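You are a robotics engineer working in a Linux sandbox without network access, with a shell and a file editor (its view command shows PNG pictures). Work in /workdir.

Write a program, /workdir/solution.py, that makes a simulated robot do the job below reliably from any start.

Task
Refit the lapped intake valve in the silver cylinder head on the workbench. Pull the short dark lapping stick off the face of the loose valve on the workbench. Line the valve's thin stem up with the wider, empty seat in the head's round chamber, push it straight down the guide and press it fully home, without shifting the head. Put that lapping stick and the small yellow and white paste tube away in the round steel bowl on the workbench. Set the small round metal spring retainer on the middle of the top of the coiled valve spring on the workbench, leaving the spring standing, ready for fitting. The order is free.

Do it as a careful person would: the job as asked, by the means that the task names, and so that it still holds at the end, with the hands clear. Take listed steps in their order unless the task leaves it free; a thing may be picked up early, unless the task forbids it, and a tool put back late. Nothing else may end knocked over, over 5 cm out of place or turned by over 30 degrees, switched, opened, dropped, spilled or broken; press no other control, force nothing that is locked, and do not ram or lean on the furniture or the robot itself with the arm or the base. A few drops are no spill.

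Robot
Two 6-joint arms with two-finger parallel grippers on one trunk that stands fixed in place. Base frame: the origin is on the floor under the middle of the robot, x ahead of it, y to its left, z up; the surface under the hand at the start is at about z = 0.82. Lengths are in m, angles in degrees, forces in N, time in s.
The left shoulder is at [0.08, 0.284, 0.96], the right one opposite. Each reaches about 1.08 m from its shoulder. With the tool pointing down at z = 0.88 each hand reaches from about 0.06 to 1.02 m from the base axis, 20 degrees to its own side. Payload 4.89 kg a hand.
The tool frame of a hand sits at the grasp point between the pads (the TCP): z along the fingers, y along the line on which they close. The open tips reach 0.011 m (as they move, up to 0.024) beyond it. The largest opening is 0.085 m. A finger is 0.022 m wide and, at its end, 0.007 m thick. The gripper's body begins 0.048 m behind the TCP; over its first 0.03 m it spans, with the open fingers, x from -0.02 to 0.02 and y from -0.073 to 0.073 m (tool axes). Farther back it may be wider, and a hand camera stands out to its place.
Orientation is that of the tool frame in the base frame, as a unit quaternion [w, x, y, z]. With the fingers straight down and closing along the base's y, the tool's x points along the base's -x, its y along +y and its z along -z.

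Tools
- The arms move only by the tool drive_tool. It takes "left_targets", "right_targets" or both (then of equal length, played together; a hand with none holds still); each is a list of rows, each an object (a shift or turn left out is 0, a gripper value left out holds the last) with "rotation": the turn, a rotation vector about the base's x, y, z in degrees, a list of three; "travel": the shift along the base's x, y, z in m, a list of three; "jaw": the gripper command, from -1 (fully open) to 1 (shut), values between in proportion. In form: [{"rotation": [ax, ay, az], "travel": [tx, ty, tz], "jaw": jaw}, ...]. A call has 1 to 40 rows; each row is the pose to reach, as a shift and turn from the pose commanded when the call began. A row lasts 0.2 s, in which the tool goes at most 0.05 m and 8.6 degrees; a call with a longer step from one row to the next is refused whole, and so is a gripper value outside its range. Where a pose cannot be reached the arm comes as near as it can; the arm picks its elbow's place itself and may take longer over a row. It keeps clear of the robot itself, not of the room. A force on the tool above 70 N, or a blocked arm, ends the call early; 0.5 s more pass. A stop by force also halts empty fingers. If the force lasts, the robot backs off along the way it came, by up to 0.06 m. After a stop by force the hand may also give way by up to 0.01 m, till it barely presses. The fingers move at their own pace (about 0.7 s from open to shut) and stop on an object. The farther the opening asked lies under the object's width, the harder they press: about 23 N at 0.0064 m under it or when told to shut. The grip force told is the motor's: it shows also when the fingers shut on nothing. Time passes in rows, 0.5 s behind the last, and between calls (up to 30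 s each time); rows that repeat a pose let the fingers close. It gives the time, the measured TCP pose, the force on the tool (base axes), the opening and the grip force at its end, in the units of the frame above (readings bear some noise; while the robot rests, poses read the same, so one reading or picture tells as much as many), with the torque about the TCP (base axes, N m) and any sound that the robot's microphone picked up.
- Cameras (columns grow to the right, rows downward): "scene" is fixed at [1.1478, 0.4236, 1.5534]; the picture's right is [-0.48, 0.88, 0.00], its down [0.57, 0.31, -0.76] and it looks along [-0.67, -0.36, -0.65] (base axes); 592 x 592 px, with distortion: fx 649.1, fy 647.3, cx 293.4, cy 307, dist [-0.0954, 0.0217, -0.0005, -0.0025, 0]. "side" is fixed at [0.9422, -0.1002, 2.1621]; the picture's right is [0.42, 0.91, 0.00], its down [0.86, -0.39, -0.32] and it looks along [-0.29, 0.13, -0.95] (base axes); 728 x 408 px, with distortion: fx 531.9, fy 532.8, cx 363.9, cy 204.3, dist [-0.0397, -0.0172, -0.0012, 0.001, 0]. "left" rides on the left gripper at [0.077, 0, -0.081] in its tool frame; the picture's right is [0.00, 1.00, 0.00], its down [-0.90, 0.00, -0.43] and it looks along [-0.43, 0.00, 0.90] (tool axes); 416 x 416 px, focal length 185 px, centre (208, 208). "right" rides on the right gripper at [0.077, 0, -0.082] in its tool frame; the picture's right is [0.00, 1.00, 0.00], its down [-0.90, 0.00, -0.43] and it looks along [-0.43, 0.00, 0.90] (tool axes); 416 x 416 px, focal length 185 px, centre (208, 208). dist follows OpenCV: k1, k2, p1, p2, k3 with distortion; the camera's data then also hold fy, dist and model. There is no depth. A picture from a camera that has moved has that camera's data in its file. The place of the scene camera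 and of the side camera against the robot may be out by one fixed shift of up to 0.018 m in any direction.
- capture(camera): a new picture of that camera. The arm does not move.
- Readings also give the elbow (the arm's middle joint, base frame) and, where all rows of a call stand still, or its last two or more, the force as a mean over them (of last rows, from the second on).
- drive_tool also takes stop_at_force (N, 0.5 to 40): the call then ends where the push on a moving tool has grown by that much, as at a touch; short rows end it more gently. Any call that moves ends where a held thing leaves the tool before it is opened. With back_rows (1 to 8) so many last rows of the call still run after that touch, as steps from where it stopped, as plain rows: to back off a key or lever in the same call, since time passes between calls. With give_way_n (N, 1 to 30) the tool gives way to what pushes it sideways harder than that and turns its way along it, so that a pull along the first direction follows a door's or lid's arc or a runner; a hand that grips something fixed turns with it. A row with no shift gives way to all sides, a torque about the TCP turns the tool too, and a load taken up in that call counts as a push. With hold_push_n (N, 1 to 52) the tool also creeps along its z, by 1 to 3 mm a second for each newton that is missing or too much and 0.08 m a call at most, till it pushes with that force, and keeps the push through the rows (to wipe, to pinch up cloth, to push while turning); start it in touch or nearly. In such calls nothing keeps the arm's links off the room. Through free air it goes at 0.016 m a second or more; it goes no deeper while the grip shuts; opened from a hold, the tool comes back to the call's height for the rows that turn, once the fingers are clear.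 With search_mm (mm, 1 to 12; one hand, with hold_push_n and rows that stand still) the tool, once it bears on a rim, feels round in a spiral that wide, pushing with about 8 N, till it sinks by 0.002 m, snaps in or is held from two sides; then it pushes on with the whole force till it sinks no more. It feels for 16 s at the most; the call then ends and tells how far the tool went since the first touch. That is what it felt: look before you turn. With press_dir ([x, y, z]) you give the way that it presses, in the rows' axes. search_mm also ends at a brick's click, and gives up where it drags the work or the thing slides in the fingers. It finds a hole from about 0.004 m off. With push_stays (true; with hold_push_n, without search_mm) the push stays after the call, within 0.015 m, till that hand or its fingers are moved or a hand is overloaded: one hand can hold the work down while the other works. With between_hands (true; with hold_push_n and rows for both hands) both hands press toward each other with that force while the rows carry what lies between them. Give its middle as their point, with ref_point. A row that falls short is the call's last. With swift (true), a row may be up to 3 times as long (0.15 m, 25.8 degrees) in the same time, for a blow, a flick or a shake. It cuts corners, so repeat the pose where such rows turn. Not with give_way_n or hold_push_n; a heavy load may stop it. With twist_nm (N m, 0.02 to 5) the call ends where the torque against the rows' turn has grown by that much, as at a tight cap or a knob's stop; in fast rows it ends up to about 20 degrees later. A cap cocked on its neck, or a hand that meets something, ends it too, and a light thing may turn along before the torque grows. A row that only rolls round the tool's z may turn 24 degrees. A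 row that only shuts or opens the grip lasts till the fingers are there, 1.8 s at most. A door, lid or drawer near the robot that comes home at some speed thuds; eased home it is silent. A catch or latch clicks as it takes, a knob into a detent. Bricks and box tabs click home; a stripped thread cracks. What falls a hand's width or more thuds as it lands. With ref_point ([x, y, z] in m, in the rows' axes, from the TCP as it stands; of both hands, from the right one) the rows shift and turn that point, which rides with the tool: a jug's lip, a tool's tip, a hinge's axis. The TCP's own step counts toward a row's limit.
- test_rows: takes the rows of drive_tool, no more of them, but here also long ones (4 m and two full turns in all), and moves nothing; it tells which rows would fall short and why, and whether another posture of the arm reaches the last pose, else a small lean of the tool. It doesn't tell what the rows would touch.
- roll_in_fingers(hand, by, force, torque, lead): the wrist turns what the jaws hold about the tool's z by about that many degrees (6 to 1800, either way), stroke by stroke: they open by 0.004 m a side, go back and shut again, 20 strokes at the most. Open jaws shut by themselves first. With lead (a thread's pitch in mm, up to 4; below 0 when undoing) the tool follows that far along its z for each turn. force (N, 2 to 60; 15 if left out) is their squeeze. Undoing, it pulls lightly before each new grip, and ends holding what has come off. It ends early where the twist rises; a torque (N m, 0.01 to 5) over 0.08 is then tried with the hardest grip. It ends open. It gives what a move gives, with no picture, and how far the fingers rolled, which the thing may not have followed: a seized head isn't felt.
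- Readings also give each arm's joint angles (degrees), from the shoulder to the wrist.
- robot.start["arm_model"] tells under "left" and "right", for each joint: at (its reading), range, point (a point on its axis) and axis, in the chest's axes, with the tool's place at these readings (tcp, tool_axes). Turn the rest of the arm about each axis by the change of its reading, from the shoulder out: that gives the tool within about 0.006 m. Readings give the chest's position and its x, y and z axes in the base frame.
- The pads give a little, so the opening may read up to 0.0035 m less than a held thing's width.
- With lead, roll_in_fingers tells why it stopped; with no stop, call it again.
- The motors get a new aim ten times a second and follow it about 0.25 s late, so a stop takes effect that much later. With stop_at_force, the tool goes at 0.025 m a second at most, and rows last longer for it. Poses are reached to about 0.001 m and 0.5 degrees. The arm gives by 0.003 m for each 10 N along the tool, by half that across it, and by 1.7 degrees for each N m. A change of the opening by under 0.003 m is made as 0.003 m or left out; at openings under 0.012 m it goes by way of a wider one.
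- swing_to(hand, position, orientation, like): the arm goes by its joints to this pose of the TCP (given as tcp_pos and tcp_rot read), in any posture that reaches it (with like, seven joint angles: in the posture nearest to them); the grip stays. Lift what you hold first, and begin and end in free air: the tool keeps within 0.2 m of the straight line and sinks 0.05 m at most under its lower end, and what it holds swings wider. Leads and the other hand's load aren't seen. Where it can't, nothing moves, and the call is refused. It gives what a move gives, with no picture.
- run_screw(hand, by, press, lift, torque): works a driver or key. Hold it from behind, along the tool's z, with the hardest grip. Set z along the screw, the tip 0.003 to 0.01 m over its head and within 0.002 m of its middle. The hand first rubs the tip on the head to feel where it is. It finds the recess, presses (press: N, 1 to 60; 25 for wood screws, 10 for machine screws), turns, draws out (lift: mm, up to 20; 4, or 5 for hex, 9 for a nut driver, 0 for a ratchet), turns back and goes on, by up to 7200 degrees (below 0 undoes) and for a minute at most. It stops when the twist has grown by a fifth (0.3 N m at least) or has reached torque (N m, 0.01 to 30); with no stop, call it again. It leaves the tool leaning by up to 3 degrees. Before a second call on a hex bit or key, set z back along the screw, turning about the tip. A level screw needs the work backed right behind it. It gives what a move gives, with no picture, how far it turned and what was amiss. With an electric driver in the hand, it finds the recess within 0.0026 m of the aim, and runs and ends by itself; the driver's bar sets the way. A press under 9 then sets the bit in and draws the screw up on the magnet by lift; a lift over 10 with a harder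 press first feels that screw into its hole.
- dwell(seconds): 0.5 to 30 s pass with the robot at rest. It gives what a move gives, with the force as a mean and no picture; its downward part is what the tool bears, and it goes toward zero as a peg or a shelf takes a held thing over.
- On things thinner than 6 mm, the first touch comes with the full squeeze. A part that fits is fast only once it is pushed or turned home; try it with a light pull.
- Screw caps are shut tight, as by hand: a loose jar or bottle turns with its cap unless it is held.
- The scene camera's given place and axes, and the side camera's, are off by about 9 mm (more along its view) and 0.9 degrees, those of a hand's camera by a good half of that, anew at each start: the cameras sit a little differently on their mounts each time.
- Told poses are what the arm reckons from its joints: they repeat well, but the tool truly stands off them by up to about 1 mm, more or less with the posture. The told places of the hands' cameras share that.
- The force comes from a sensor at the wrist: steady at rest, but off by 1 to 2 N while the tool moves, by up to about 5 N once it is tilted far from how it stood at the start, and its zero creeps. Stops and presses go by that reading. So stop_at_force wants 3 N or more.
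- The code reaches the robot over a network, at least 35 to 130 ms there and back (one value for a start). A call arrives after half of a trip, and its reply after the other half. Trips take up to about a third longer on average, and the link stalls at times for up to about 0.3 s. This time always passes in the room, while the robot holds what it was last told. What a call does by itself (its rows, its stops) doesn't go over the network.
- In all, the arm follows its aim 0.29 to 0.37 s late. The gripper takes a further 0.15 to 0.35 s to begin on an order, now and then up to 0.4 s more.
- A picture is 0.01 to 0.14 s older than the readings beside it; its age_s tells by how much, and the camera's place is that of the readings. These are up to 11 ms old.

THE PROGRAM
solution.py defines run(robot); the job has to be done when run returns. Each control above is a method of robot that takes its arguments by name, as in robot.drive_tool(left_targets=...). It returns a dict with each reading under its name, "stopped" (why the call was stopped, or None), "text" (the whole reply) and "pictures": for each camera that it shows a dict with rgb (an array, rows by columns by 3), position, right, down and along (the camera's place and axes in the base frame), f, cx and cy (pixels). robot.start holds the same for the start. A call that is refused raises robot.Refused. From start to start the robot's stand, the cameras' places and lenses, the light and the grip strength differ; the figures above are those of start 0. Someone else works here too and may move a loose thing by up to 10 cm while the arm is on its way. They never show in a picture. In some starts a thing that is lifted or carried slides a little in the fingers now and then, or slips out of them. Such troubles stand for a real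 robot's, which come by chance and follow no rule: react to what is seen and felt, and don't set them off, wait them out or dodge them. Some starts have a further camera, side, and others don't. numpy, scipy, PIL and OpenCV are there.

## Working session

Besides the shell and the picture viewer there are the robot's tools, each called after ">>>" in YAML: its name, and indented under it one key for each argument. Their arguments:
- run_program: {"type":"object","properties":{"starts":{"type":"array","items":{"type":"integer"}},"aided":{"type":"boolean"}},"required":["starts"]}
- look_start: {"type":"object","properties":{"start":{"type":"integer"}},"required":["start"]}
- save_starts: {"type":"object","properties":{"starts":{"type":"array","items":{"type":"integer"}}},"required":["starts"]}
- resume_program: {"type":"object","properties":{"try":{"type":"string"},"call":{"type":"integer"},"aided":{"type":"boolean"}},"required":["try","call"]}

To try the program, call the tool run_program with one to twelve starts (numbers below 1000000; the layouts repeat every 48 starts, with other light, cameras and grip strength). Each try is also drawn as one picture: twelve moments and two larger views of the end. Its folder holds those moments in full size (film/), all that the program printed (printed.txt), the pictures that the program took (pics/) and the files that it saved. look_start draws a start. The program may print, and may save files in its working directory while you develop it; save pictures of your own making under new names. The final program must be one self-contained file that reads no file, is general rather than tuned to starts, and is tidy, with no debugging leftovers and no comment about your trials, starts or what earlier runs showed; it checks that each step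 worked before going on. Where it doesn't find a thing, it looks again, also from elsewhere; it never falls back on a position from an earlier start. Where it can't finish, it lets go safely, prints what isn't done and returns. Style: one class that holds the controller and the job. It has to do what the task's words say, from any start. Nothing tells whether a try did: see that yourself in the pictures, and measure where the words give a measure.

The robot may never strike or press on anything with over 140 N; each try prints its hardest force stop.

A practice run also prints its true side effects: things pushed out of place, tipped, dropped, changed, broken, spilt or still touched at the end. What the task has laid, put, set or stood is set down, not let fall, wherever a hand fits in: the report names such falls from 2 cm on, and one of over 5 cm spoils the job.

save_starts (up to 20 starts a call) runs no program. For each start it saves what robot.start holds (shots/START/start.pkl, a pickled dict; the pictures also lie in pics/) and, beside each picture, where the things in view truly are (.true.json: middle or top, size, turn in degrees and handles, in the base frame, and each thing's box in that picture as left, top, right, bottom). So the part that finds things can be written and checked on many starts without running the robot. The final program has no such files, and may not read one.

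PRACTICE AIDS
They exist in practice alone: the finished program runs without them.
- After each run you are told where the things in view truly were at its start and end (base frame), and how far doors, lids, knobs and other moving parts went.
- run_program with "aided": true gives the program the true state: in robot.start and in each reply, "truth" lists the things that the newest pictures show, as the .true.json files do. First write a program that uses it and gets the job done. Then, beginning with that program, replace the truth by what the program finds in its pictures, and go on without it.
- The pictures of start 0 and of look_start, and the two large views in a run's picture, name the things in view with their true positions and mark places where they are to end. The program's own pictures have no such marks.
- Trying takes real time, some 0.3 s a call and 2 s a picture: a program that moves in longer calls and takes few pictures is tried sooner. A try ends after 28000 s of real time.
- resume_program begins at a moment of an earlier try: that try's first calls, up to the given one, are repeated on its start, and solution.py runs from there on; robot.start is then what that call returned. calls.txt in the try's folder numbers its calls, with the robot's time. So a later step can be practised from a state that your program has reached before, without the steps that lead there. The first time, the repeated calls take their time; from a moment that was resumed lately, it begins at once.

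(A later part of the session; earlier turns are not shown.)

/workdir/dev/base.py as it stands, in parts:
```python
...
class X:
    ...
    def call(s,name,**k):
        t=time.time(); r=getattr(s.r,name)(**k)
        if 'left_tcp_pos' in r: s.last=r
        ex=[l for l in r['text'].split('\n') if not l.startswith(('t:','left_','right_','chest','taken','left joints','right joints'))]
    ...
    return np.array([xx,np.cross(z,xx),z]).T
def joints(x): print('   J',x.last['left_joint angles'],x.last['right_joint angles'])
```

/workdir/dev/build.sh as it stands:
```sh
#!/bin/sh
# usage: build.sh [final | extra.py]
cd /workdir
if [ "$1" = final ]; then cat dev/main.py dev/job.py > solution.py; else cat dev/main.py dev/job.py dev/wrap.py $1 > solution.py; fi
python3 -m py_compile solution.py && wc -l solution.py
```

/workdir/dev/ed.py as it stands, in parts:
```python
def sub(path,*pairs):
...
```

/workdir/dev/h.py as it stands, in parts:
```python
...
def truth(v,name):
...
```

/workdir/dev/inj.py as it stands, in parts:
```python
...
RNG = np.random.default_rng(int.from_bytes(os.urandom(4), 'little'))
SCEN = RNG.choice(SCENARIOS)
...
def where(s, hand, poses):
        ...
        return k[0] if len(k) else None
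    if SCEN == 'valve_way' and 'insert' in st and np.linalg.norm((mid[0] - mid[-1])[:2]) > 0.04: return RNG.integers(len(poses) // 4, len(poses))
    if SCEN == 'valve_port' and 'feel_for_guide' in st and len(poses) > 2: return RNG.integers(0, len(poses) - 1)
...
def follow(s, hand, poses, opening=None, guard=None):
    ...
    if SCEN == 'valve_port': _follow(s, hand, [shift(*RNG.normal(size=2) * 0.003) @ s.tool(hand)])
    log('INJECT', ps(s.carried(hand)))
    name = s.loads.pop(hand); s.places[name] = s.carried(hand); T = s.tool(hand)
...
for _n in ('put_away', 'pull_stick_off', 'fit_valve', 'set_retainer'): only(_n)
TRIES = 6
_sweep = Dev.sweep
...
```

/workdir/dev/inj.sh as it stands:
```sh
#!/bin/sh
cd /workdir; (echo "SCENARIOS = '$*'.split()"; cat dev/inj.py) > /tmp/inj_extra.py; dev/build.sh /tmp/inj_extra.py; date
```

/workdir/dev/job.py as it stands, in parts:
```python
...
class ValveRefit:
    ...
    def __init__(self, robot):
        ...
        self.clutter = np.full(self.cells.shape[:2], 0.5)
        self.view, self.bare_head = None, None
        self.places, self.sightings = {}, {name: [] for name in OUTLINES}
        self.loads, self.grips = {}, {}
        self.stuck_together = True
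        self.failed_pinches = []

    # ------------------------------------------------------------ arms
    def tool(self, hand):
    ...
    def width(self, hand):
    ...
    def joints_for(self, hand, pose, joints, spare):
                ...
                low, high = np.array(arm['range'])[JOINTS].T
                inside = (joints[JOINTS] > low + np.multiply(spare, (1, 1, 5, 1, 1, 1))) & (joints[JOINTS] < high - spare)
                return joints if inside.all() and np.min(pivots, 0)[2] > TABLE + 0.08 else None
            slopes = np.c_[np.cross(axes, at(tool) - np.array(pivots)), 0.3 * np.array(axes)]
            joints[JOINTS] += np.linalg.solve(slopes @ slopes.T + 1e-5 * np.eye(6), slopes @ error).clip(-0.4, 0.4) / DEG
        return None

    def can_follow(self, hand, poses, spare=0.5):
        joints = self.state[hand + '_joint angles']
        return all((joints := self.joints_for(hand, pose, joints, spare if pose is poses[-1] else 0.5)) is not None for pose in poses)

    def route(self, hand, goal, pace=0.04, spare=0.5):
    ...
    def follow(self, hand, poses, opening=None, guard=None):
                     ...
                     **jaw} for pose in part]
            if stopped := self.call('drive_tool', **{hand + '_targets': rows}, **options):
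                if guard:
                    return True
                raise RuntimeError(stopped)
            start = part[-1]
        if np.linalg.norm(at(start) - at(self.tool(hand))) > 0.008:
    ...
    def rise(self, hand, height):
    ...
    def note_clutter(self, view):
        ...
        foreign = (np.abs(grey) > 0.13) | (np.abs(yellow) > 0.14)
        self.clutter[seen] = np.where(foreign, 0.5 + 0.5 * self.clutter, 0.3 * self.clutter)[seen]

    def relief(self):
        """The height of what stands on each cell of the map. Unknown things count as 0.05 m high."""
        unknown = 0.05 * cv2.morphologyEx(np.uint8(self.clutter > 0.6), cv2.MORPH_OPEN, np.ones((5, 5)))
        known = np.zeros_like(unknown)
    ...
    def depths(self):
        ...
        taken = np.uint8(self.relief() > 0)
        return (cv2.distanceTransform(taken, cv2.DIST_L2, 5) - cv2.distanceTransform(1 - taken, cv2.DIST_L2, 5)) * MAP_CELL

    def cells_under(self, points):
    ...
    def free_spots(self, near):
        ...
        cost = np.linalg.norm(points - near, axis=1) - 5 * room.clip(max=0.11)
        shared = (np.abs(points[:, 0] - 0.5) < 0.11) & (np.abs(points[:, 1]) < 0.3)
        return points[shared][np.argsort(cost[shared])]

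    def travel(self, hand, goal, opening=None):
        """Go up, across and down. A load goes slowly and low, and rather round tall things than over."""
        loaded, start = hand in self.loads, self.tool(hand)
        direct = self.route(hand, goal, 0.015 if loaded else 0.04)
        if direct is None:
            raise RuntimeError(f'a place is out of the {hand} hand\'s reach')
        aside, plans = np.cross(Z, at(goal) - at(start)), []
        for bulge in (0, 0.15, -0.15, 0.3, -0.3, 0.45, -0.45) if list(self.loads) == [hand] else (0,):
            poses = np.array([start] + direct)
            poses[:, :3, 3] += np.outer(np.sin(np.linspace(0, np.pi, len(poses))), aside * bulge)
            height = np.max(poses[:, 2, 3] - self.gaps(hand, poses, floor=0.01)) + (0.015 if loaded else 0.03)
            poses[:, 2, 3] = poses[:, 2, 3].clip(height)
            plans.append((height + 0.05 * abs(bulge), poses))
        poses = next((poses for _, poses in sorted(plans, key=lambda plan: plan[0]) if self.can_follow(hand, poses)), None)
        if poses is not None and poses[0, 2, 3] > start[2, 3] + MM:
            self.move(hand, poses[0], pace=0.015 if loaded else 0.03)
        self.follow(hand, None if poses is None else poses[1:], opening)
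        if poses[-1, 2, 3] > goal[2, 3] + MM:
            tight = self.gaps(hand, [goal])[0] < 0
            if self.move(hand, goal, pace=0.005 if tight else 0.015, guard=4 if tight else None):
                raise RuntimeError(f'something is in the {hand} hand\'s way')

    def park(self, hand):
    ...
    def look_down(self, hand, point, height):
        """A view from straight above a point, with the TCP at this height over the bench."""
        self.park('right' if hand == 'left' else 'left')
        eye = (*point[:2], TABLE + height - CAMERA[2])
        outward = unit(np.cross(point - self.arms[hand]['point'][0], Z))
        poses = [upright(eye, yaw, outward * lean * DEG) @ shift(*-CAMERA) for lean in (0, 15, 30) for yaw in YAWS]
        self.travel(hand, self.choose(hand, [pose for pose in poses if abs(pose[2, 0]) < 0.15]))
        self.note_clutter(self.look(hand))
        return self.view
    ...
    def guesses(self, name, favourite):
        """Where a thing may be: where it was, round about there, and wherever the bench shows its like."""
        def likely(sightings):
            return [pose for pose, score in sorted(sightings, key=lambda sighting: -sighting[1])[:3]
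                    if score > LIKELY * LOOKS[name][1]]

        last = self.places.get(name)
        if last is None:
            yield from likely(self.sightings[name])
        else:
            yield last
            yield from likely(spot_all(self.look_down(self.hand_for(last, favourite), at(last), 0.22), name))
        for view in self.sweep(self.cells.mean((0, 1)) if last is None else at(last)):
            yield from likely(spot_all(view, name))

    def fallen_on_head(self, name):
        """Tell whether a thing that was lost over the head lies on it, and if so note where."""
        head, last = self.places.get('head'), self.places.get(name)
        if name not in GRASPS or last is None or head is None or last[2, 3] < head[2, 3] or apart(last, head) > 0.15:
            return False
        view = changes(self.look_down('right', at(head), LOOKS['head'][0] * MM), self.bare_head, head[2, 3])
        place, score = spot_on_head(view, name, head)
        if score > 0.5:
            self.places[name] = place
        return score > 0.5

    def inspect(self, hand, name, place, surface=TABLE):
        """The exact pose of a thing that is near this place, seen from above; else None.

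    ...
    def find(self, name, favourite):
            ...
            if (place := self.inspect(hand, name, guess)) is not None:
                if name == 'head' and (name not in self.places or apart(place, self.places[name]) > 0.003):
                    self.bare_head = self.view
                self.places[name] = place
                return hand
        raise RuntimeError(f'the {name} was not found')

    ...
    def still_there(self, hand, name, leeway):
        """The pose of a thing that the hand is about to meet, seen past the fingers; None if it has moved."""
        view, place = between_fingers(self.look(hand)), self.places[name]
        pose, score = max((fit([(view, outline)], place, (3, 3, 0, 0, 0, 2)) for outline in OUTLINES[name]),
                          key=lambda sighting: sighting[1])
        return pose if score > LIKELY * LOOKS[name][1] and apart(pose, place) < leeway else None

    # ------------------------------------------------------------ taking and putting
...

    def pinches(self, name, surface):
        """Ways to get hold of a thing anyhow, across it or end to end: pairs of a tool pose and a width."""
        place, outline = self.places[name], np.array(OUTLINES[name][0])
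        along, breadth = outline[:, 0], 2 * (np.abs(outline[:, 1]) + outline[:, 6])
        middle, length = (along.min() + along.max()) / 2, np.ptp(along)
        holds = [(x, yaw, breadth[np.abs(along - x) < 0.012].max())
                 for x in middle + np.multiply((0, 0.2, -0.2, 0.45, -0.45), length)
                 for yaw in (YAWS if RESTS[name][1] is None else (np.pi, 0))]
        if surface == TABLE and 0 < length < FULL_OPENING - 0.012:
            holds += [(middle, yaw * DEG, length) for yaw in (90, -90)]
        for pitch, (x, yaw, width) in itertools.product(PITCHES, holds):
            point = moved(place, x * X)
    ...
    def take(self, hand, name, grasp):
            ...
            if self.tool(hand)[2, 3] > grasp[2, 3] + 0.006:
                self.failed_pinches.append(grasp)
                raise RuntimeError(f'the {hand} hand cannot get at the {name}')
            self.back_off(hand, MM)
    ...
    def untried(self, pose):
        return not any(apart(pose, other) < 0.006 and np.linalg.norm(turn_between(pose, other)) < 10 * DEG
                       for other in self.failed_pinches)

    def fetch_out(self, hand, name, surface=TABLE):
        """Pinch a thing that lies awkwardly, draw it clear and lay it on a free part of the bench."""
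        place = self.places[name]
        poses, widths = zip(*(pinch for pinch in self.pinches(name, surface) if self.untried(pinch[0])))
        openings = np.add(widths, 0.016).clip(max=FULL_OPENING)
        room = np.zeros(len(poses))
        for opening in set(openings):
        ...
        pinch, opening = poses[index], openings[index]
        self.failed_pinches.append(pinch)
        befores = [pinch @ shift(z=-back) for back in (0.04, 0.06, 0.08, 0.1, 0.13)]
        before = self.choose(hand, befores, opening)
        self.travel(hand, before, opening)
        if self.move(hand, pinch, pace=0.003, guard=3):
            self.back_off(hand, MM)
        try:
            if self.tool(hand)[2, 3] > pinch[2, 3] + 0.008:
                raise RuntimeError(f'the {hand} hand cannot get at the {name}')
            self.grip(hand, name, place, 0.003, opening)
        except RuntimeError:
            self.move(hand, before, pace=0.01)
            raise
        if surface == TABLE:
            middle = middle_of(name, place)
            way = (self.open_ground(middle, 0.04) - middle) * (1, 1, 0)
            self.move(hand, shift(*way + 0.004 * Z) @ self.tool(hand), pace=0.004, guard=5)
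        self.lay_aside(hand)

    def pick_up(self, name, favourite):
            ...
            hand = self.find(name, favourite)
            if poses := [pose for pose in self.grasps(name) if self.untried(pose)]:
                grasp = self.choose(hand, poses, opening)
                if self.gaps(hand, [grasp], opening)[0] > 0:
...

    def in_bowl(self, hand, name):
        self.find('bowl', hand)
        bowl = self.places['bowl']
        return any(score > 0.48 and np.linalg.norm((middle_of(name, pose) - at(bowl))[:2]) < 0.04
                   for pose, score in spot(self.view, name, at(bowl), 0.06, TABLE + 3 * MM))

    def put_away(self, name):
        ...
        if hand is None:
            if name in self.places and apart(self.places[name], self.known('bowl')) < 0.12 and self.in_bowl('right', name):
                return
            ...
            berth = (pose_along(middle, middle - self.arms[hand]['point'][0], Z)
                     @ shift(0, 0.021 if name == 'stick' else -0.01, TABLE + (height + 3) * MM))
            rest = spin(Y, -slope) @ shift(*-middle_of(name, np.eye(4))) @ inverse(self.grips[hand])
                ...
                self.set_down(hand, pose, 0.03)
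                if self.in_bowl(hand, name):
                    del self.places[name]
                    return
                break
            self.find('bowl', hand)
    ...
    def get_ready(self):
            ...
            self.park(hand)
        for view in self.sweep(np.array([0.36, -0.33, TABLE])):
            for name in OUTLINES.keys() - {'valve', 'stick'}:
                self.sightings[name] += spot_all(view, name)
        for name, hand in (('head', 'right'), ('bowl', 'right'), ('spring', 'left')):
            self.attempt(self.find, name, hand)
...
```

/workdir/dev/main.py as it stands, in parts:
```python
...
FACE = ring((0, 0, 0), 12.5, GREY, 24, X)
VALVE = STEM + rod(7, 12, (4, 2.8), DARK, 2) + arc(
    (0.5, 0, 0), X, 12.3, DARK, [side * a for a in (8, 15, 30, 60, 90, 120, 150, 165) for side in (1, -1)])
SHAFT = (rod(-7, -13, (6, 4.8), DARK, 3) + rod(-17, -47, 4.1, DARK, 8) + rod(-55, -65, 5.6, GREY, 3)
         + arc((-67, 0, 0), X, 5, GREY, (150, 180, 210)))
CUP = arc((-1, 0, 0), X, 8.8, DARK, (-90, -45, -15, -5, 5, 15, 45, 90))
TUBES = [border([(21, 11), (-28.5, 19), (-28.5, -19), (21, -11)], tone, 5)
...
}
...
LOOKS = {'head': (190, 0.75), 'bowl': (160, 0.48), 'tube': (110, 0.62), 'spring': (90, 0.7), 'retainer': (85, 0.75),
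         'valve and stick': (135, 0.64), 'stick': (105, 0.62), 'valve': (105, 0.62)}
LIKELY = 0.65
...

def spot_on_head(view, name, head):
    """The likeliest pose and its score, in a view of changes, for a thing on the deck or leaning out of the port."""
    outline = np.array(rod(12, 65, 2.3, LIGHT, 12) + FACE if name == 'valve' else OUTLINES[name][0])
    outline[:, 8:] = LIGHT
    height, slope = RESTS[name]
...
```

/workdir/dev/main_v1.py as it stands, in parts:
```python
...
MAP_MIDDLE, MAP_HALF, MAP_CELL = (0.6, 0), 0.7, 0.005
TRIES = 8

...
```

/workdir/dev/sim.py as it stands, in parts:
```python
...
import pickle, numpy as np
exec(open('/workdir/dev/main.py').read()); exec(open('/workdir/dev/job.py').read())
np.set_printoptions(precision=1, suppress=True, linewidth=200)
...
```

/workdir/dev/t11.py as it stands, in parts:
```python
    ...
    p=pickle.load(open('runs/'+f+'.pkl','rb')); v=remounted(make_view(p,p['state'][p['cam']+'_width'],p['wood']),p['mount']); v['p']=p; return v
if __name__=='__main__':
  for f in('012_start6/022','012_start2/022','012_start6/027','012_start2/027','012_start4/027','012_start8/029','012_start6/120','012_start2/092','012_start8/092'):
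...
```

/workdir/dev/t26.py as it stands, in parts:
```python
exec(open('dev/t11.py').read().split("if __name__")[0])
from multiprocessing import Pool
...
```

```bash
cd /workdir; python3 - <<'E'
import glob,re,numpy as np,os
for d in sorted(glob.glob('runs/01[2345]_*')):
    if not os.path.exists(d+'/log.txt'): continue
    T=open(d+'/log.txt').read(); o=[]
    for m in re.finditer(r'MOVED (.*?) (\[.*?\]) -> (\[.*?\])',T):
        a,b=np.array(eval(m[2])),np.array(eval(m[3]))
        if m[1] not in('lapping stick','intake valve','valve paste tube','spring retainer') and np.linalg.norm(a-b)>0.004: o.append((m[1],int(np.linalg.norm(a-b)*1e3)))
    tr=re.findall(r'PRINT Trouble: (.*)',T); tr=[t for t in tr if 'slipped' in t or 'moved' in t or 'missed' in t]
    print(d[5:],o,[re.sub('the |out of| hand|has been ','',t) for t in tr][:7])
E
```

```text
012_start2 [] []
012_start4 [] ['valve slipped  right.', 'valve slipped  left.']
012_start6 [] []
012_start8 [] ['tube slipped  right.', 'valve and stick slipped  left.', 'stick slipped  right.']
013_start12 [('valve spring', 59)] []
013_start13 [] []
013_start14 [] []
013_start15 [] []
013_start16 [] []
013_start17 [] ['tube slipped  right.']
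013_start18 [('steel wash bowl', 5), ('steel wash bowl', 6), ('steel wash bowl', 11), ('steel wash bowl', 45)] ['tube slipped  right.', 'tube slipped  right.', 'right missed tube.']
013_start19 [] []
014_start20 [] []
014_start21 [] []
014_start22 [] []
014_start23 [] []
014_start24 [] []
014_start25 [] []
014_start26 [] []
014_start27 [] []
014_start28 [] []
014_start29 [] []
014_start30 [] []
014_start31 [] []
015_start20 [] []
015_start21 [] []
015_start23 [] ['retainer slipped  left.']
015_start25 [] ['left missed retainer.']
015_start27 [] ['retainer moved.', 'retainer moved.', 'retainer moved.']
015_start32 [] ['valve and stick slipped  left.', 'valve and stick slipped  left.', 'valve slipped  right.']
015_start33 [] []
015_start34 [('steel wash bowl', 4)] ['tube slipped  right.']
015_start35 [] ['valve slipped  left.', 'stick moved.', 'stick moved.', 'stick moved.']
015_start36 [] []
```

```bash
cd /workdir; cat > /tmp/a.py <<'E'
src=open('/workdir/dev/sim.py').read()
exec(src)
exec(open('/workdir/dev/job.py').read().replace("return joints if inside.all() and np.min(pivots, 0)[2] > TABLE + 0.08 else None","self.piv=np.array(pivots); return joints if inside.all() else None"))
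s,p=load('015_start25','053')
print(s.state['left_joint angles'], s.state['left_tcp_pos'])
over = spin(Y, 72) @ shift(0.011, 0, -finger_reach(0.02))
for P_ in ((0.4,0.1),(0.4,0.25),(0.45,0.0)):
  print(P_)
  for yaw in range(-180,180,30):
    end=upright((*P_,TABLE+0.002),yaw*DEG)@over
    start = end @ inverse(over) @ spin(Y, -46) @ inverse(shift(0.011, 0, finger_reach(0.02)))
    r0=s.route('left',start); z0=s.piv[2:,2]-TABLE
    r=s.route('left',end); z=s.piv[2:,2]-TABLE
    print(yaw,'axis',end[:3,2]*100,'start',r0 is not None,z0*1e3,'end',r is not None,z*1e3,'gaps',s.gaps('left',[start,end],0.03,floor=0)*1e3)
E
python3 /tmp/a.py
```

```text
[10.5, 20.9, 0.0, 95.6, 116.4, 90.2, 10.2] [0.6276, 0.1794, 0.9398]
(0.4, 0.1)
-180 axis [ 95.1   0.  -30.9] start True [505.1 264.5 264.5 125.1] end True [388.    5.6   5.5  63.7] gaps [2.4 2.2]
-150 axis [ 82.4  47.6 -30.9] start True [528.9 256.4 256.4 125.1] end True [467.1  81.6  81.6  63.7] gaps [-7.8  2.2]
-120 axis [ 47.6  82.4 -30.9] start True [549.5 236.4 236.4 125.1] end True [479.7 173.5 173.6  63.7] gaps [2.4 2.2]
-90 axis [ -0.   95.1 -30.9] start True [555.5 193.8 193.8 125.1] end True [434.9 186.1 186.1  63.7] gaps [2.4 2.2]
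-60 axis [-47.6  82.4 -30.9] start True [534.  142.5 142.4 125. ] end True [402.2 189.  189.   63.7] gaps [  2.4 -59.3]
-30 axis [-82.4  47.6 -30.9] start True [514.5 122.7 122.7 124.9] end True [399.2 189.7 189.7  63.7] gaps [2.4 2.2]
0 axis [-95.1   0.  -30.9] start True [520.6 133.4 133.4 125. ] end True [427.2 189.2 189.3  63.7] gaps [2.4 2.2]
30 axis [-82.4 -47.6 -30.9] start True [531.  175.1 175.1 125.1] end True [471.4 187.3 187.4  63.7] gaps [  2.4 -19.3]
60 axis [-47.6 -82.4 -30.9] start True [526.7 225.4 225.4 125.1] end True [514.7 180.9 180.9  63.7] gaps [  2.4 -19.3]
90 axis [ -0.  -95.1 -30.9] start True [507.6 252.4 252.4 125.1] end True [531.2 145.1 145.1  63.7] gaps [2.4 2.2]
120 axis [ 47.6 -82.4 -30.9] start True [491.3 263.2 263.3 125.1] end True [318.4  19.5  19.4  63.7] gaps [2.4 2.2]
150 axis [ 82.4 -47.6 -30.9] start False [492.9 272.1 272.1 130.7] end False [365.5  26.6  26.6  80.4] gaps [2.4 2.2]
(0.4, 0.25)
-180 axis [ 95.1   0.  -30.9] start False [529.7 272.8 272.8 131.5] end False [360.8  46.3  46.2  92.2] gaps [-47.6   2.2]
-150 axis [ 82.4  47.6 -30.9] start True [541.9 263.4 263.4 125.1] end True [400.   26.5  26.5  63.7] gaps [-47.6   2.2]
-120 axis [ 47.6  82.4 -30.9] start True [557.2 254.6 254.7 125.1] end True [517.1 152.1 152.1  63.7] gaps [-47.6   2.2]
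-90 axis [ -0.   95.1 -30.9] start True [565.  235.2 235.2 125.1] end True [493.3 182.4 182.4  63.7] gaps [2.4 2.2]
-60 axis [-47.6  82.4 -30.9] start True [564.6 194.7 194.7 125.1] end True [464.2 187.8 187.8  63.7] gaps [2.4 2.2]
-30 axis [-82.4  47.6 -30.9] start False [563.9 256.  256.  201.1] end True [450.4 189.4 189.4  63.7] gaps [  2.4 -38. ]
0 axis [-95.1   0.  -30.9] start False [562.5 253.1 253.1 201.3] end True [458.1 189.7 189.7  63.7] gaps [  2.4 -40.1]
30 axis [-82.4 -47.6 -30.9] start True [537.9 149.  149.  125. ] end True [483.7 189.  189.1  63.7] gaps [  2.4 -40.1]
60 axis [-47.6 -82.4 -30.9] start True [550.4 201.8 201.8 125.1] end True [516.7 187.1 187.1  63.7] gaps [  2.4 -40.1]
90 axis [ -0.  -95.1 -30.9] start True [543.4 240.8 240.8 125.1] end True [545.6 181.9 182.   63.7] gaps [2.4 2.2]
120 axis [ 47.6 -82.4 -30.9] start True [530.8 258.3 258.3 125.1] end False [561.9 196.2 196.2 148.3] gaps [2.4 2.2]
150 axis [ 82.4 -47.6 -30.9] start True [524.1 265.1 265.1 125.1] end False [487.5 117.3 117.2 128.4] gaps [-7.8  2.2]
(0.45, 0.0)
-180 axis [ 95.1   0.  -30.9] start True [456.2 262.8 262.9 125.1] end True [397.5   7.1   7.   63.7] gaps [2.4 2.2]
-150 axis [ 82.4  47.6 -30.9] start True [494.1 250.9 250.9 125.1] end True [445.5  87.9  87.9  63.7] gaps [2.4 2.2]
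-120 axis [ 47.6  82.4 -30.9] start True [523.  221.5 221.5 125.1] end True [425.5 175.1 175.1  63.7] gaps [2.4 2.2]
-90 axis [ -0.   95.1 -30.9] start True [526.7 170.  170.  125.1] end True [352.  186.6 186.6  63.7] gaps [2.4 2.2]
-60 axis [-47.6  82.4 -30.9] start True [512.9 131.6 131.6 125.1] end True [292.8 189.2 189.2  63.7] gaps [  2.4 -69.7]
-30 axis [-82.4  47.6 -30.9] start True [504.4 122.8 122.7 125.1] end True [295.9 189.7 189.7  63.7] gaps [  2.4 -69.7]
0 axis [-95.1   0.  -30.9] start True [501.8 137.  137.  125.1] end True [356.8 188.8 188.9  63.7] gaps [2.4 2.2]
30 axis [-82.4 -47.6 -30.9] start True [502.1 180.2 180.2 125.1] end True [428.9 185.6 185.6  63.7] gaps [  2.4 -19.3]
60 axis [-47.6 -82.4 -30.9] start True [485.8 229.2 229.2 125.1] end True [488.7 170.6 170.6  63.7] gaps [2.4 2.2]
90 axis [ -0.  -95.1 -30.9] start True [452.8 254.5 254.6 125.1] end True [458.4  67.3  67.3  63.7] gaps [2.4 2.2]
120 axis [ 47.6 -82.4 -30.9] start True [427.5 264.3 264.3 125.1] end True [387.6   4.    4.   63.7] gaps [-87.6   2.2]
150 axis [ 82.4 -47.6 -30.9] start False [428.8 266.4 266.5 125.1] end False [386.7  -0.4  -0.5  63.7] gaps [-59.8   2.2]
```

```bash
cd /workdir; cp dev/main.py dev/main_v2.py; cp dev/job.py dev/job_v2.py; cat dev/ed.py; cat > /tmp/e.py <<'E'
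import sys; sys.path.insert(0,'/workdir/dev')
from ed import sub
sub('dev/main.py',
"""VALVE = STEM + rod(7, 12, (4, 2.8), DARK, 2) + arc(
    (0.5, 0, 0), X, 12.3, DARK, [side * a for a in (8, 15, 30, 60, 90, 120, 150, 165) for side in (1, -1)])
SHAFT = (rod(-7, -13, (6, 4.8), DARK, 3) + rod(-17, -47, 4.1, DARK, 8) + rod(-55, -65, 5.6, GREY, 3)
         + arc((-67, 0, 0), X, 5, GREY, (150, 180, 210)))
""",
"""VALVE = (rod(20, 65, 2, GREY, 8) + 2 * arc((68, 0, 0), X, 1.5, GREY, (-30, 0, 30)) + rod(7, 12, 1.7, GREY, 2)
         + arc((17, 0, 0), X, 1, LIGHT, (150, 180, 210))
         + arc((0.5, 0, 0), X, 12.3, DARK, np.outer((8, 15, 30, 60, 90, 120, 150, 165), (1, -1)).ravel()))
SHAFT = (rod(-7, -13, (6, 4.8), DARK, 3) + rod(-19, -47, 4.1, DARK, 5) + rod(-19, -47, 2, GREY, 4)
         + arc((-52.3, 0, 0), X, 3, STEEL, (-30, 0, 30)) + rod(-55, -65, 4.8, GREY, 3) + rod(-55, -64, 3.2, LIGHT, 2)
         + arc((-69, 0, 0), X, 3, GREY, (150, 180, 210)))
""",
"'stick': (105, 0.62), 'valve': (105, 0.62)}", "'stick': (105, 0.55), 'valve': (105, 0.6)}",
"""    outline = np.array(rod(12, 65, 2.3, LIGHT, 12) + FACE if name == 'valve' else OUTLINES[name][0])
""","""    outline = np.array(rod(12, 65, 2.3, LIGHT, 12) + FACE if name == 'valve' else OUTLINES[name][0])
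""")
sub('dev/job.py',
"""        self.view, self.bare_head = None, None
        self.places, self.sightings = {}, {name: [] for name in OUTLINES}
        self.loads, self.grips = {}, {}
        self.stuck_together = True
        self.failed_pinches = []
""","""        self.view, self.earlier_views = None, {}
        self.places, self.sightings, self.doubted = {}, {}, {}
        self.loads, self.grips, self.tried = {}, {}, []
        self.stuck_together = True
""",
"""                inside = (joints[JOINTS] > low + np.multiply(spare, (1, 1, 5, 1, 1, 1))) & (joints[JOINTS] < high - spare)
                return joints if inside.all() and np.min(pivots, 0)[2] > TABLE + 0.08 else None
            slopes = np.c_[np.cross(axes, at(tool) - np.array(pivots)), 0.3 * np.array(axes)]
            joints[JOINTS] += np.linalg.solve(slopes @ slopes.T + 1e-5 * np.eye(6), slopes @ error).clip(-0.4, 0.4) / DEG
""","""                margin = min(*(joints[JOINTS] - low) / (1, 1, 5, 1, 1, 1), *high - joints[JOINTS])
                return joints if margin > spare and np.min(pivots[:-1], 0)[2] > TABLE + 0.08 else None
            slopes = np.c_[np.cross(axes, at(tool) - np.array(pivots)), 0.3 * np.array(axes)]
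            step = np.linalg.solve(slopes @ slopes.T + 1e-5 * np.eye(6), slopes @ error)
            joints[JOINTS] += step.clip(-0.4, 0.4) / DEG
""",
"""        return all((joints := self.joints_for(hand, pose, joints, spare if pose is poses[-1] else 0.5)) is not None for pose in poses)
""","""        return (all((joints := self.joints_for(hand, pose, joints, 0.5)) is not None for pose in poses)
                and self.joints_for(hand, poses[-1], joints, spare) is not None)
""",
"""            if stopped := self.call('drive_tool', **{hand + '_targets': rows}, **options):
                if guard:
""","""            if stopped := self.call('drive_tool', **{hand + '_targets': rows}, **options):
                if 'row 1 ' in stopped and 'the held thing left' in stopped:
                    return self.follow(hand, poses[first:], opening, guard)
                if guard:
""",
"""        self.clutter[seen] = np.where(foreign, 0.5 + 0.5 * self.clutter, 0.3 * self.clutter)[seen]
""","""        self.clutter += 0.25 * seen * (foreign - self.clutter)
""",
"np.uint8(self.clutter > 0.6)","np.uint8(self.clutter > 0.55)",
"""        return (cv2.distanceTransform(taken, cv2.DIST_L2, 5) - cv2.distanceTransform(1 - taken, cv2.DIST_L2, 5)) * MAP_CELL
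""","""        inside, outside = (cv2.distanceTransform(mask, cv2.DIST_L2, 5) for mask in (taken, 1 - taken))
        return (inside - outside) * MAP_CELL
""",
"""        shared = (np.abs(points[:, 0] - 0.5) < 0.11) & (np.abs(points[:, 1]) < 0.3)
        return points[shared][np.argsort(cost[shared])]
""","""        for name, place in ({name: poses[0] for name, poses in self.sightings.items() if poses} | self.places).items():
            cost += np.linalg.norm(points - middle_of(name, place), axis=1) < 0.08
        shared = (np.abs(points[:, 0] - 0.5) < 0.11) & (np.abs(points[:, 1]) < 0.3)
        return points[shared][np.argsort(cost[shared])]

    def way_out(self, point, ways):
        \"\"\"Of several level directions, the one that leads from a point to the most open ground.\"\"\"
        paths = point + ways[:, None] * np.linspace(0, 0.1, 11)[:, None]
        return ways[self.depths()[self.cells_under(paths)].sum(1).argmin()]
""",
"""    def travel(self, hand, goal, opening=None):
        \"\"\"Go up, across and down. A load goes slowly and low, and rather round tall things than over.\"\"\"
        loaded, start = hand in self.loads, self.tool(hand)
        direct = self.route(hand, goal, 0.015 if loaded else 0.04)
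        if direct is None:
            raise RuntimeError(f'a place is out of the {hand} hand\\'s reach')
        aside, plans = np.cross(Z, at(goal) - at(start)), []
        for bulge in (0, 0.15, -0.15, 0.3, -0.3, 0.45, -0.45) if list(self.loads) == [hand] else (0,):
            poses = np.array([start] + direct)
            poses[:, :3, 3] += np.outer(np.sin(np.linspace(0, np.pi, len(poses))), aside * bulge)
            height = np.max(poses[:, 2, 3] - self.gaps(hand, poses, floor=0.01)) + (0.015 if loaded else 0.03)
            poses[:, 2, 3] = poses[:, 2, 3].clip(height)
            plans.append((height + 0.05 * abs(bulge), poses))
        poses = next((poses for _, poses in sorted(plans, key=lambda plan: plan[0]) if self.can_follow(hand, poses)), None)
        if poses is not None and poses[0, 2, 3] > start[2, 3] + MM:
            self.move(hand, poses[0], pace=0.015 if loaded else 0.03)
        self.follow(hand, None if poses is None else poses[1:], opening)
        if poses[-1, 2, 3] > goal[2, 3] + MM:
            tight = self.gaps(hand, [goal])[0] < 0
            if self.move(hand, goal, pace=0.005 if tight else 0.015, guard=4 if tight else None):
                raise RuntimeError(f'something is in the {hand} hand\\'s way')
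""","""    def crossing(self, hand, goal):
        \"\"\"Poses that lead clear of things from above the hand to above a goal.

        A load goes slowly and low, and rather round tall things than over them.
        A hand that cannot cross leaning crosses upright.
        \"\"\"
        loaded, start = hand in self.loads, self.tool(hand)
        if direct := self.route(hand, goal, 0.015 if loaded else 0.04):
            aside = np.outer(np.sin(np.linspace(0, np.pi, len(direct) + 1)), np.cross(Z, at(goal) - at(start)))
            for way in ([start, *direct], [upright(at(pose), yaw_and_lean(pose)[0]) for pose in [start, *direct]]):
                plans = []
                for bulge in (0, 0.15, -0.15, 0.3, -0.3, 0.45, -0.45) if list(self.loads) == [hand] else (0,):
                    poses = np.array(way)
                    poses[:, :3, 3] += aside * bulge
                    height = np.max(poses[:, 2, 3] - self.gaps(hand, poses, floor=0.01)) + (0.015 if loaded else 0.03)
                    poses[:, 2, 3] = poses[:, 2, 3].clip(height)
                    plans.append((height + 0.05 * abs(bulge), poses))
                for _, poses in sorted(plans, key=lambda plan: plan[0]):
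                    if self.can_follow(hand, poses):
                        return poses
        raise RuntimeError(f'a place is out of the {hand} hand\\'s reach')

    def travel(self, hand, goal, opening=None):
        \"\"\"Go up, across and down.\"\"\"
        poses = self.crossing(hand, goal)
        if not np.allclose(poses[0], self.tool(hand), atol=MM):
            self.move(hand, poses[0], pace=0.015 if hand in self.loads else 0.03)
        self.follow(hand, poses[1:], opening)
        if not np.allclose(poses[-1], goal, atol=MM):
            wary = hand in self.loads or self.gaps(hand, [goal])[0] < 0
            if self.move(hand, goal, pace=0.005 if wary else 0.015, guard=4 if wary else None):
                raise RuntimeError(f'something is in the {hand} hand\\'s way')
""",
"""        \"\"\"A view from straight above a point, with the TCP at this height over the bench.\"\"\"
        self.park('right' if hand == 'left' else 'left')
        eye = (*point[:2], TABLE + height - CAMERA[2])
        outward = unit(np.cross(point - self.arms[hand]['point'][0], Z))
        poses = [upright(eye, yaw, outward * lean * DEG) @ shift(*-CAMERA) for lean in (0, 15, 30) for yaw in YAWS]
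        self.travel(hand, self.choose(hand, [pose for pose in poses if abs(pose[2, 0]) < 0.15]))
""","""        \"\"\"A view from above a point, or from as near as can be, with the TCP at this height over the bench.\"\"\"
        self.park('right' if hand == 'left' else 'left')
        eye = np.array([*point[:2], TABLE + height - CAMERA[2]])
        outward = unit((point - self.arms[hand]['point'][0]) * (1, 1, 0))
        poses = [upright(eye - outward * short, yaw, np.cross(outward, Z) * lean * DEG) @ shift(*-CAMERA)
                 for short in (0, 0.05, 0.1, 0.2) for lean in (0, 15, 30) for yaw in YAWS]
        self.travel(hand, self.choose(hand, [pose for pose in poses if abs(pose[2, 0]) < 0.15]))
""",
"""        def likely(sightings):
            return [pose for pose, score in sorted(sightings, key=lambda sighting: -sighting[1])[:3]
                    if score > LIKELY * LOOKS[name][1]]

        last = self.places.get(name)
        if last is None:
            yield from likely(self.sightings[name])
        else:
            yield last
            yield from likely(spot_all(self.look_down(self.hand_for(last, favourite), at(last), 0.22), name))
        for view in self.sweep(self.cells.mean((0, 1)) if last is None else at(last)):
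            yield from likely(spot_all(view, name))
""","""        last = self.places.get(name)
        yield from self.sightings.pop(name, [])
        if last is not None:
            yield last
            yield from likely(name, spot_all(self.look_down(self.hand_for(last, favourite), at(last), 0.22), name))
        for view in self.sweep(self.cells.mean((0, 1)) if last is None else at(last)):
            yield from likely(name, spot_all(view, name))

    def keep_view(self, name):
        self.earlier_views[name] = dict(self.view, pose=inverse(self.places[name]) @ self.view['pose'], edges=None)

    def changes_in(self, name, z):
        \"\"\"Look at the head or the bowl, and give what has changed at height z since a view of it was kept.\"\"\"
        self.find(name, 'right')
        earlier = self.earlier_views[name]
        return changes(self.view, dict(earlier, pose=self.places[name] @ earlier['pose']), z)
""",
"""        view = changes(self.look_down('right', at(head), LOOKS['head'][0] * MM), self.bare_head, head[2, 3])
        place, score = spot_on_head(view, name, head)
""","""        place, score = spot_on_head(self.changes_in('head', head[2, 3]), name, self.places['head'])
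""",
"""                if name == 'head' and (name not in self.places or apart(place, self.places[name]) > 0.003):
                    self.bare_head = self.view
                self.places[name] = place
                return hand
""","""                self.places[name] = place
                if name in ('head', 'bowl') and name not in self.earlier_views:
                    self.keep_view(name)
                return hand
""",
"""        \"\"\"The pose of a thing that the hand is about to meet, seen past the fingers; None if it has moved.\"\"\"
""","""        \"\"\"The pose of a thing that the hand is about to meet, seen past the fingers; None if it seems to have moved.

        A place that was doubted, and where the thing has then been found again, is trusted.
        \"\"\"
""",
"""        return pose if score > LIKELY * LOOKS[name][1] and apart(pose, place) < leeway else None
""","""        if score > LIKELY * LOOKS[name][1] and apart(pose, place) < leeway:
            return pose
        doubted, self.doubted[name] = self.doubted.get(name, place), place
        return place if doubted is not place and apart(doubted, place) < 0.002 else None
""",
"""    def pinches(self, name, surface):
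        \"\"\"Ways to get hold of a thing anyhow, across it or end to end: pairs of a tool pose and a width.\"\"\"
""","""    def pinches(self, name, surface):
        \"\"\"Ways to get hold of a thing anyhow, as pairs of a tool pose and a width.

        It is pinched across or end to end or, with a width of 0, pressed on with shut fingers.
        \"\"\"
""",
"""        if surface == TABLE and 0 < length < FULL_OPENING - 0.012:
            holds += [(middle, yaw * DEG, length) for yaw in (90, -90)]
""","""        if surface == TABLE:
            presses = [(x, yaw + quarter, 0) for x, yaw, _ in holds for quarter in (0, np.pi / 2)]
            holds += presses + [(middle, yaw * DEG, length) for yaw in (90, -90) if 0 < length < FULL_OPENING - 0.012]
""",
"                self.failed_pinches.append(grasp)\n","                self.tried.append(grasp)\n",
"for other in self.failed_pinches)","for other in self.tried)",
"""        \"\"\"Pinch a thing that lies awkwardly, draw it clear and lay it on a free part of the bench.\"\"\"
""","""        \"\"\"Draw a thing that lies awkwardly into the open. If it was pinched, lay it on a free part of the bench.\"\"\"
""",
"        openings = np.add(widths, 0.016).clip(max=FULL_OPENING)\n","        openings = np.add(widths, np.sign(widths) * 0.014).clip(max=FULL_OPENING)\n",
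"        self.failed_pinches.append(pinch)\n","        self.tried.append(pinch)\n",
"""        if self.move(hand, pinch, pace=0.003, guard=3):
            self.back_off(hand, MM)
        try:
            if self.tool(hand)[2, 3] > pinch[2, 3] + 0.008:
                raise RuntimeError(f'the {hand} hand cannot get at the {name}')
            self.grip(hand, name, place, 0.003, opening)
        except RuntimeError:
            self.move(hand, before, pace=0.01)
            raise
        if surface == TABLE:
            middle = middle_of(name, place)
            way = (self.open_ground(middle, 0.04) - middle) * (1, 1, 0)
            self.move(hand, shift(*way + 0.004 * Z) @ self.tool(hand), pace=0.004, guard=5)
        self.lay_aside(hand)
""","""        touched = self.move(hand, pinch, pace=0.003, guard=3)
        try:
            if self.tool(hand)[2, 3] > pinch[2, 3] + (0.008 if opening else 0.022):
                raise RuntimeError(f'the {hand} hand cannot get at the {name}')
            if opening:
                self.back_off(hand, MM * touched)
                self.grip(hand, name, place, 0.003, opening)
        except RuntimeError:
            self.move(hand, before, pace=0.01)
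            raise
        would_roll = not opening and RESTS[name][1]
        ways = turn(np.outer((0, np.pi) if would_roll else YAWS, Z)) @ unit(place[:3, 0] * (1, 1, 0))
        way = self.way_out(middle_of(name, place), ways)
        if opening:
            if surface == TABLE:
                self.move(hand, shift(*0.04 * way + 0.004 * Z) @ self.tool(hand), pace=0.004, guard=5)
            self.lay_aside(hand)
        else:
            self.rise(hand, -1.5 * MM)
            self.move(hand, shift(*0.06 * way) @ self.tool(hand), pace=0.004, guard=12)
            self.places[name] = shift(*0.06 * way) @ place
            self.back_off(hand, 0.04)
""",
"""            if poses := [pose for pose in self.grasps(name) if self.untried(pose)]:
""","""            if (poses := self.grasps(name)) and all(map(self.untried, poses)):
""",
"""    def in_bowl(self, hand, name):
        self.find('bowl', hand)
        bowl = self.places['bowl']
        return any(score > 0.48 and np.linalg.norm((middle_of(name, pose) - at(bowl))[:2]) < 0.04
                   for pose, score in spot(self.view, name, at(bowl), 0.06, TABLE + 3 * MM))
""","""    def in_bowl(self, name):
        \"\"\"Tell whether a thing has come into the bowl, by how many square mm of its floor show new edges.\"\"\"
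        view = self.changes_in('bowl', TABLE + 3 * MM)
        floor = level_grid(at(self.places['bowl']), 0.05, MM, TABLE + 3 * MM)
        edges = np.linalg.norm(sample(view['edges'][0], 2 * project(view, floor) + 0.5), axis=2)
        if arrived := edges[np.linalg.norm(floor - floor.mean((0, 1)), axis=2) < 0.05].sum() > 400:
            self.keep_view('bowl')
            del self.places[name]
        return arrived
""",
"< 0.12 and self.in_bowl('right', name):","< 0.12 and self.in_bowl(name):",
"shift(0, 0.021 if name == 'stick' else -0.01,","shift(0, -0.021 if name == 'stick' else 0.01,",
"""                if self.in_bowl(hand, name):
                    del self.places[name]
                    return
""","""                if self.in_bowl(name):
                    return
""",
"""        for view in self.sweep(np.array([0.36, -0.33, TABLE])):
            for name in OUTLINES.keys() - {'valve', 'stick'}:
                self.sightings[name] += spot_all(view, name)
""","""        sightings = {name: [] for name in OUTLINES if name not in ('valve', 'stick')}
        for view in self.sweep(np.array([0.36, -0.33, TABLE])):
            for name in sightings:
                sightings[name] += spot_all(view, name)
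        self.sightings = {name: likely(name, sightings[name]) for name in sightings}
""")
sub('dev/main.py',
"""def spot_on_head(""",
"""def likely(name, sightings):
    \"\"\"The few poses among the sightings of a thing that are worth a closer look, the best first.\"\"\"
    return [pose for pose, score in sorted(sightings, key=lambda sighting: -sighting[1])[:3]
            if score > LIKELY * LOOKS[name][1]]


def spot_on_head(""")
E
python3 /tmp/e.py; dev/build.sh
```

```text
def sub(path,*pairs):
    s=open(path).read()
    for a,b in zip(pairs[::2],pairs[1::2]):
        assert s.count(a)==1,(s.count(a),a)
        s=s.replace(a,b)
    open(path,'w').write(s)
1340 solution.py
```

```bash
cd /workdir; cat > dev/t27.py <<'E'
exec(open('dev/t11.py').read().split("if __name__")[0])
import re
from multiprocessing import Pool
cv2.setNumThreads(1)
N='valve and stick'
def one(d):
    T=open(d+'/log.txt').read(); o=d[5:]
    S=[]
    for k in range(9,21):
        if not os.path.exists('%s/%03d.pkl'%(d,k)): continue
        v=P('%s/%03d'%(d[5:],k))
        if np.linalg.norm(at(v['pose'])[:2]-(0.6,0.05))<0.3: S+=spot_all(v,N)
    m=[m for m in re.finditer(r'spot valve and stick (\d+) (\S+)[^\n]*\n   found',T)]
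    if not m: return o
    v=P('%s/%03d'%(d[5:],int(m[0][1]))); tr=truth(v,N)
    S.sort(key=lambda s:-s[1]); o+=' survey '+' '.join('%.2f%s'%(s,'*' if apart(p,tr)<0.008 else '') for p,s in S[:5])
    p,s=spot(v,N,middle_of(N,tr),0.07)[0]; e=inverse(tr)@p
    o+=' | close %s -> %.2f e %s %.1f'%(m[0][2],s,at(e)*1e3,np.arctan2(e[1,0],e[0,0])/DEG)
    m=re.search(r'take left valve and stick.*?pic (\d+) left\n      fit <genexpr> (\S+)',T,re.S)
    if m: o+=' | still %s -> %.2f'%(m[2],fit([(between_fingers(P('%s/%03d'%(d[5:],int(m[1])))),VALVE+SHAFT)],p,(3,3,0,0,0,2))[1])
    m=re.search(r'pic (\d+) right\n      fit valve_in_left_hand (\S+) d (\[.*?\]) rot (\[.*?\])',T)
    if m:
        v=P('%s/%03d'%(d[5:],int(m[1]))); c=tool(v,'left')@v['p']['grips']['left']; p,s=fit([(between_fingers(v),VALVE+SHAFT)],c,(4,0,3,0,6,0)); e=inverse(c)@p
        o+=' | hand %s %s %s -> %.2f %s %s'%(m[2],m[3],m[4],s,at(e)*1e3,Rotation.from_matrix(e[:3,:3]).as_rotvec()/DEG)
    return o
with Pool(2) as p:
    for r in p.map(one,sorted(glob.glob('runs/013_*')+glob.glob('runs/015_start[23][0-6]'))): print(re.sub(' +',' ',r))
E
time python3 dev/t27.py
```

```text
013_start12 survey 0.94* 0.78* 0.40 0.39 0.38* | close 0.79 -> 0.91 e [ 1.1 0.1 -1.7] -0.3 | still 0.73 -> 0.64 | hand 0.73 [-0.3 0. -0.9] [-0. -0.2 0. ] -> 0.73 [-0.3 0. -0.7] [ 0. -0.2 -0. ]
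013_start13 survey 0.88* 0.87* 0.50* 0.39 0.35 | close 0.80 -> 0.87 e [ 1.3 -0.4 0.3] -0.0 | still 0.71 -> 0.70 | hand 0.75 [-0.1 0. -0.9] [-0. -0.4 0. ] -> 0.74 [-0.1 0. -0.8] [-0. -0.5 0. ]
013_start14 survey 0.88* 0.85* 0.45* 0.39* 0.36 | close 0.83 -> 0.91 e [1.6 0.5 0.1] 0.1 | still 0.71 -> 0.70 | hand 0.74 [ 0.3 0. -0.1] [-0. -0.2 0. ] -> 0.71 [-0.6 0. -0.1] [-0. -0. 0.]
013_start15 survey 0.86* 0.81* 0.39* 0.38 0.36 | close 0.80 -> 0.87 e [ 0.7 -1.2 0.3] -0.1 | still 0.70 -> 0.66 | hand 0.73 [-0.2 0. -0.4] [-0. -0.2 -0. ] -> 0.65 [-0.1 0. -0.4] [-0. -0.2 -0. ]
013_start16 survey 0.92* 0.87* 0.54* 0.46* 0.40 | close 0.79 -> 0.91 e [ 0.2 -0.3 0.3] -0.1 | still 0.71 -> 0.74 | hand 0.75 [ 0.5 -0. -0.1] [0. 0.1 0. ] -> 0.78 [ 0.5 -0. 0. ] [0. 0. 0.]
013_start17 survey 0.91* 0.77* 0.49* 0.40 0.40 | close 0.81 -> 0.90 e [ 0.3 -0.5 0.3] -0.1 | still 0.69 -> 0.69 | hand 0.66 [ 0.7 0. -2.5] [ 0. -3.6 -0. ] -> 0.70 [ 0.5 0. -2.5] [ 0. -3.5 -0. ]
013_start18 survey 0.88* 0.75* 0.41* 0.40 0.34 | close 0.81 -> 0.90 e [ 0.4 -0.7 0.3] -0.1 | still 0.71 -> 0.68 | hand 0.69 [ 1.6 0. -1.3] [ 0. -0.2 0. ] -> 0.68 [ 1.7 -0. -1.2] [ 0. -0.2 0. ]
013_start19 survey 0.86* 0.85* 0.37* 0.37 0.35 | close 0.80 -> 0.89 e [ 0.7 -0.4 0.3] 0.0 | still 0.65 -> 0.67 | hand 0.73 [-0.5 0. -0.8] [-0. 0. 0.] -> 0.74 [-0.4 0. -0.8] [-0. 0.1 -0. ]
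015_start20 survey 0.86* 0.84* 0.36 0.35 0.33* | close 0.80 -> 0.85 e [ 1.6 -0.5 0.2] 0.1 | still 0.68 -> 0.66 | hand 0.69 [ 0.3 0. -0.6] [ 0. -0.6 0. ] -> 0.64 [-0.6 -0. -0.6] [ 0. -0.5 0. ]
015_start21 survey 0.93* 0.71* 0.48* 0.39 0.35* | close 0.77 -> 0.87 e [ 0.9 -1.1 0.2] -0.1 | still 0.71 -> 0.67 | hand 0.67 [-0.2 0. -0.4] [-0. -0.1 -0. ] -> 0.64 [-0.3 0. -0.4] [-0. -0.1 0. ]
015_start23
015_start25
015_start32 survey 0.85* 0.85* 0.47* 0.37* 0.35 | close 0.82 -> 0.88 e [ 1. -0.9 0.2] -0.0 | still 0.70 -> 0.66 | hand 0.78 [ 0.4 -0. -0.9] [ 0. -0.2 0. ] -> 0.67 [ 0.5 -0. -0.9] [ 0. -0.2 0. ]
015_start33 survey 0.91* 0.81* 0.39 0.38* 0.37 | close 0.81 -> 0.90 e [ 0.1 -0.2 0.3] 0.0 | still 0.70 -> 0.70 | hand 0.69 [0.7 0. 0.1] [-0. -0.4 -0. ] -> 0.71 [0.8 0. 0.1] [-0. -0.3 -0. ]
015_start34
015_start35 survey 0.87* 0.84* 0.40 0.39* 0.39* | close 0.79 -> 0.87 e [ 0.2 -1.7 0.4] -0.2 | still 0.68 -> 0.65 | hand 0.73 [ 0.7 -0. 0.5] [-0. -0.1 0. ] -> 0.66 [ 0.5 -0. 0.6] [-0. -0.1 0. ]
015_start36 survey 0.81* 0.79* 0.40* 0.35 0.34 | close 0.78 -> 0.85 e [1.8 0.4 0.2] -0.0 | still 0.68 -> 0.68 | hand 0.69 [0.5 0. 0.2] [ 0. -0.6 -0. ] -> 0.68 [-0.7 0. 0.2] [-0. -0.4 0. ]
real	2m0.410s
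user	3m38.099s
sys	0m1.450s
```

```bash
cd /workdir; cat > /tmp/e.py <<'E'
import sys; sys.path.insert(0,'/workdir/dev')
from ed import sub
sub('dev/inj.py',
"""    if SCEN == 'valve_way'""","""    if SCEN in ('stick_lane', 'retainer_flip') and ('put_away' in st or 'set_retainer' in st) and 'turn_over' not in st and 'fetch_out' not in st and np.linalg.norm((mid[0] - mid[-1])[:2]) > 0.03: return 1
    if SCEN == 'valve_way'""",
"""    log('INJECT'""","""    n, s.left_to_drop = s.left_to_drop, 0
    if SCEN == 'stick_lane':
        b = at(s.places['bowl']); p = np.array([RNG.uniform(0.69, 0.73), b[1] + RNG.uniform(0.02, 0.065), TABLE + 0.1])
        y0 = yaw_and_lean(s.tool(hand))[0]
        s.travel(hand, upright(p, y0 + RNG.uniform(-0.7, 0.7)))
    if SCEN == 'retainer_flip':
        s.travel(hand, s.choose(hand, [upright((0.42, 0.12, TABLE + 0.07), y * DEG) @ spin(Y, 75) for y in (-90, 90, 0, 60)]))
    s.left_to_drop = n
    log('INJECT'""",
"TRIES = 6","TRIES = 8")
E
python3 /tmp/e.py; dev/inj.sh stick_lane stick_lane stick_bowl retainer_flip retainer_flip tube_bowl valve_way
```

```text
1392 solution.py
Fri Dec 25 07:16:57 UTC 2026
```

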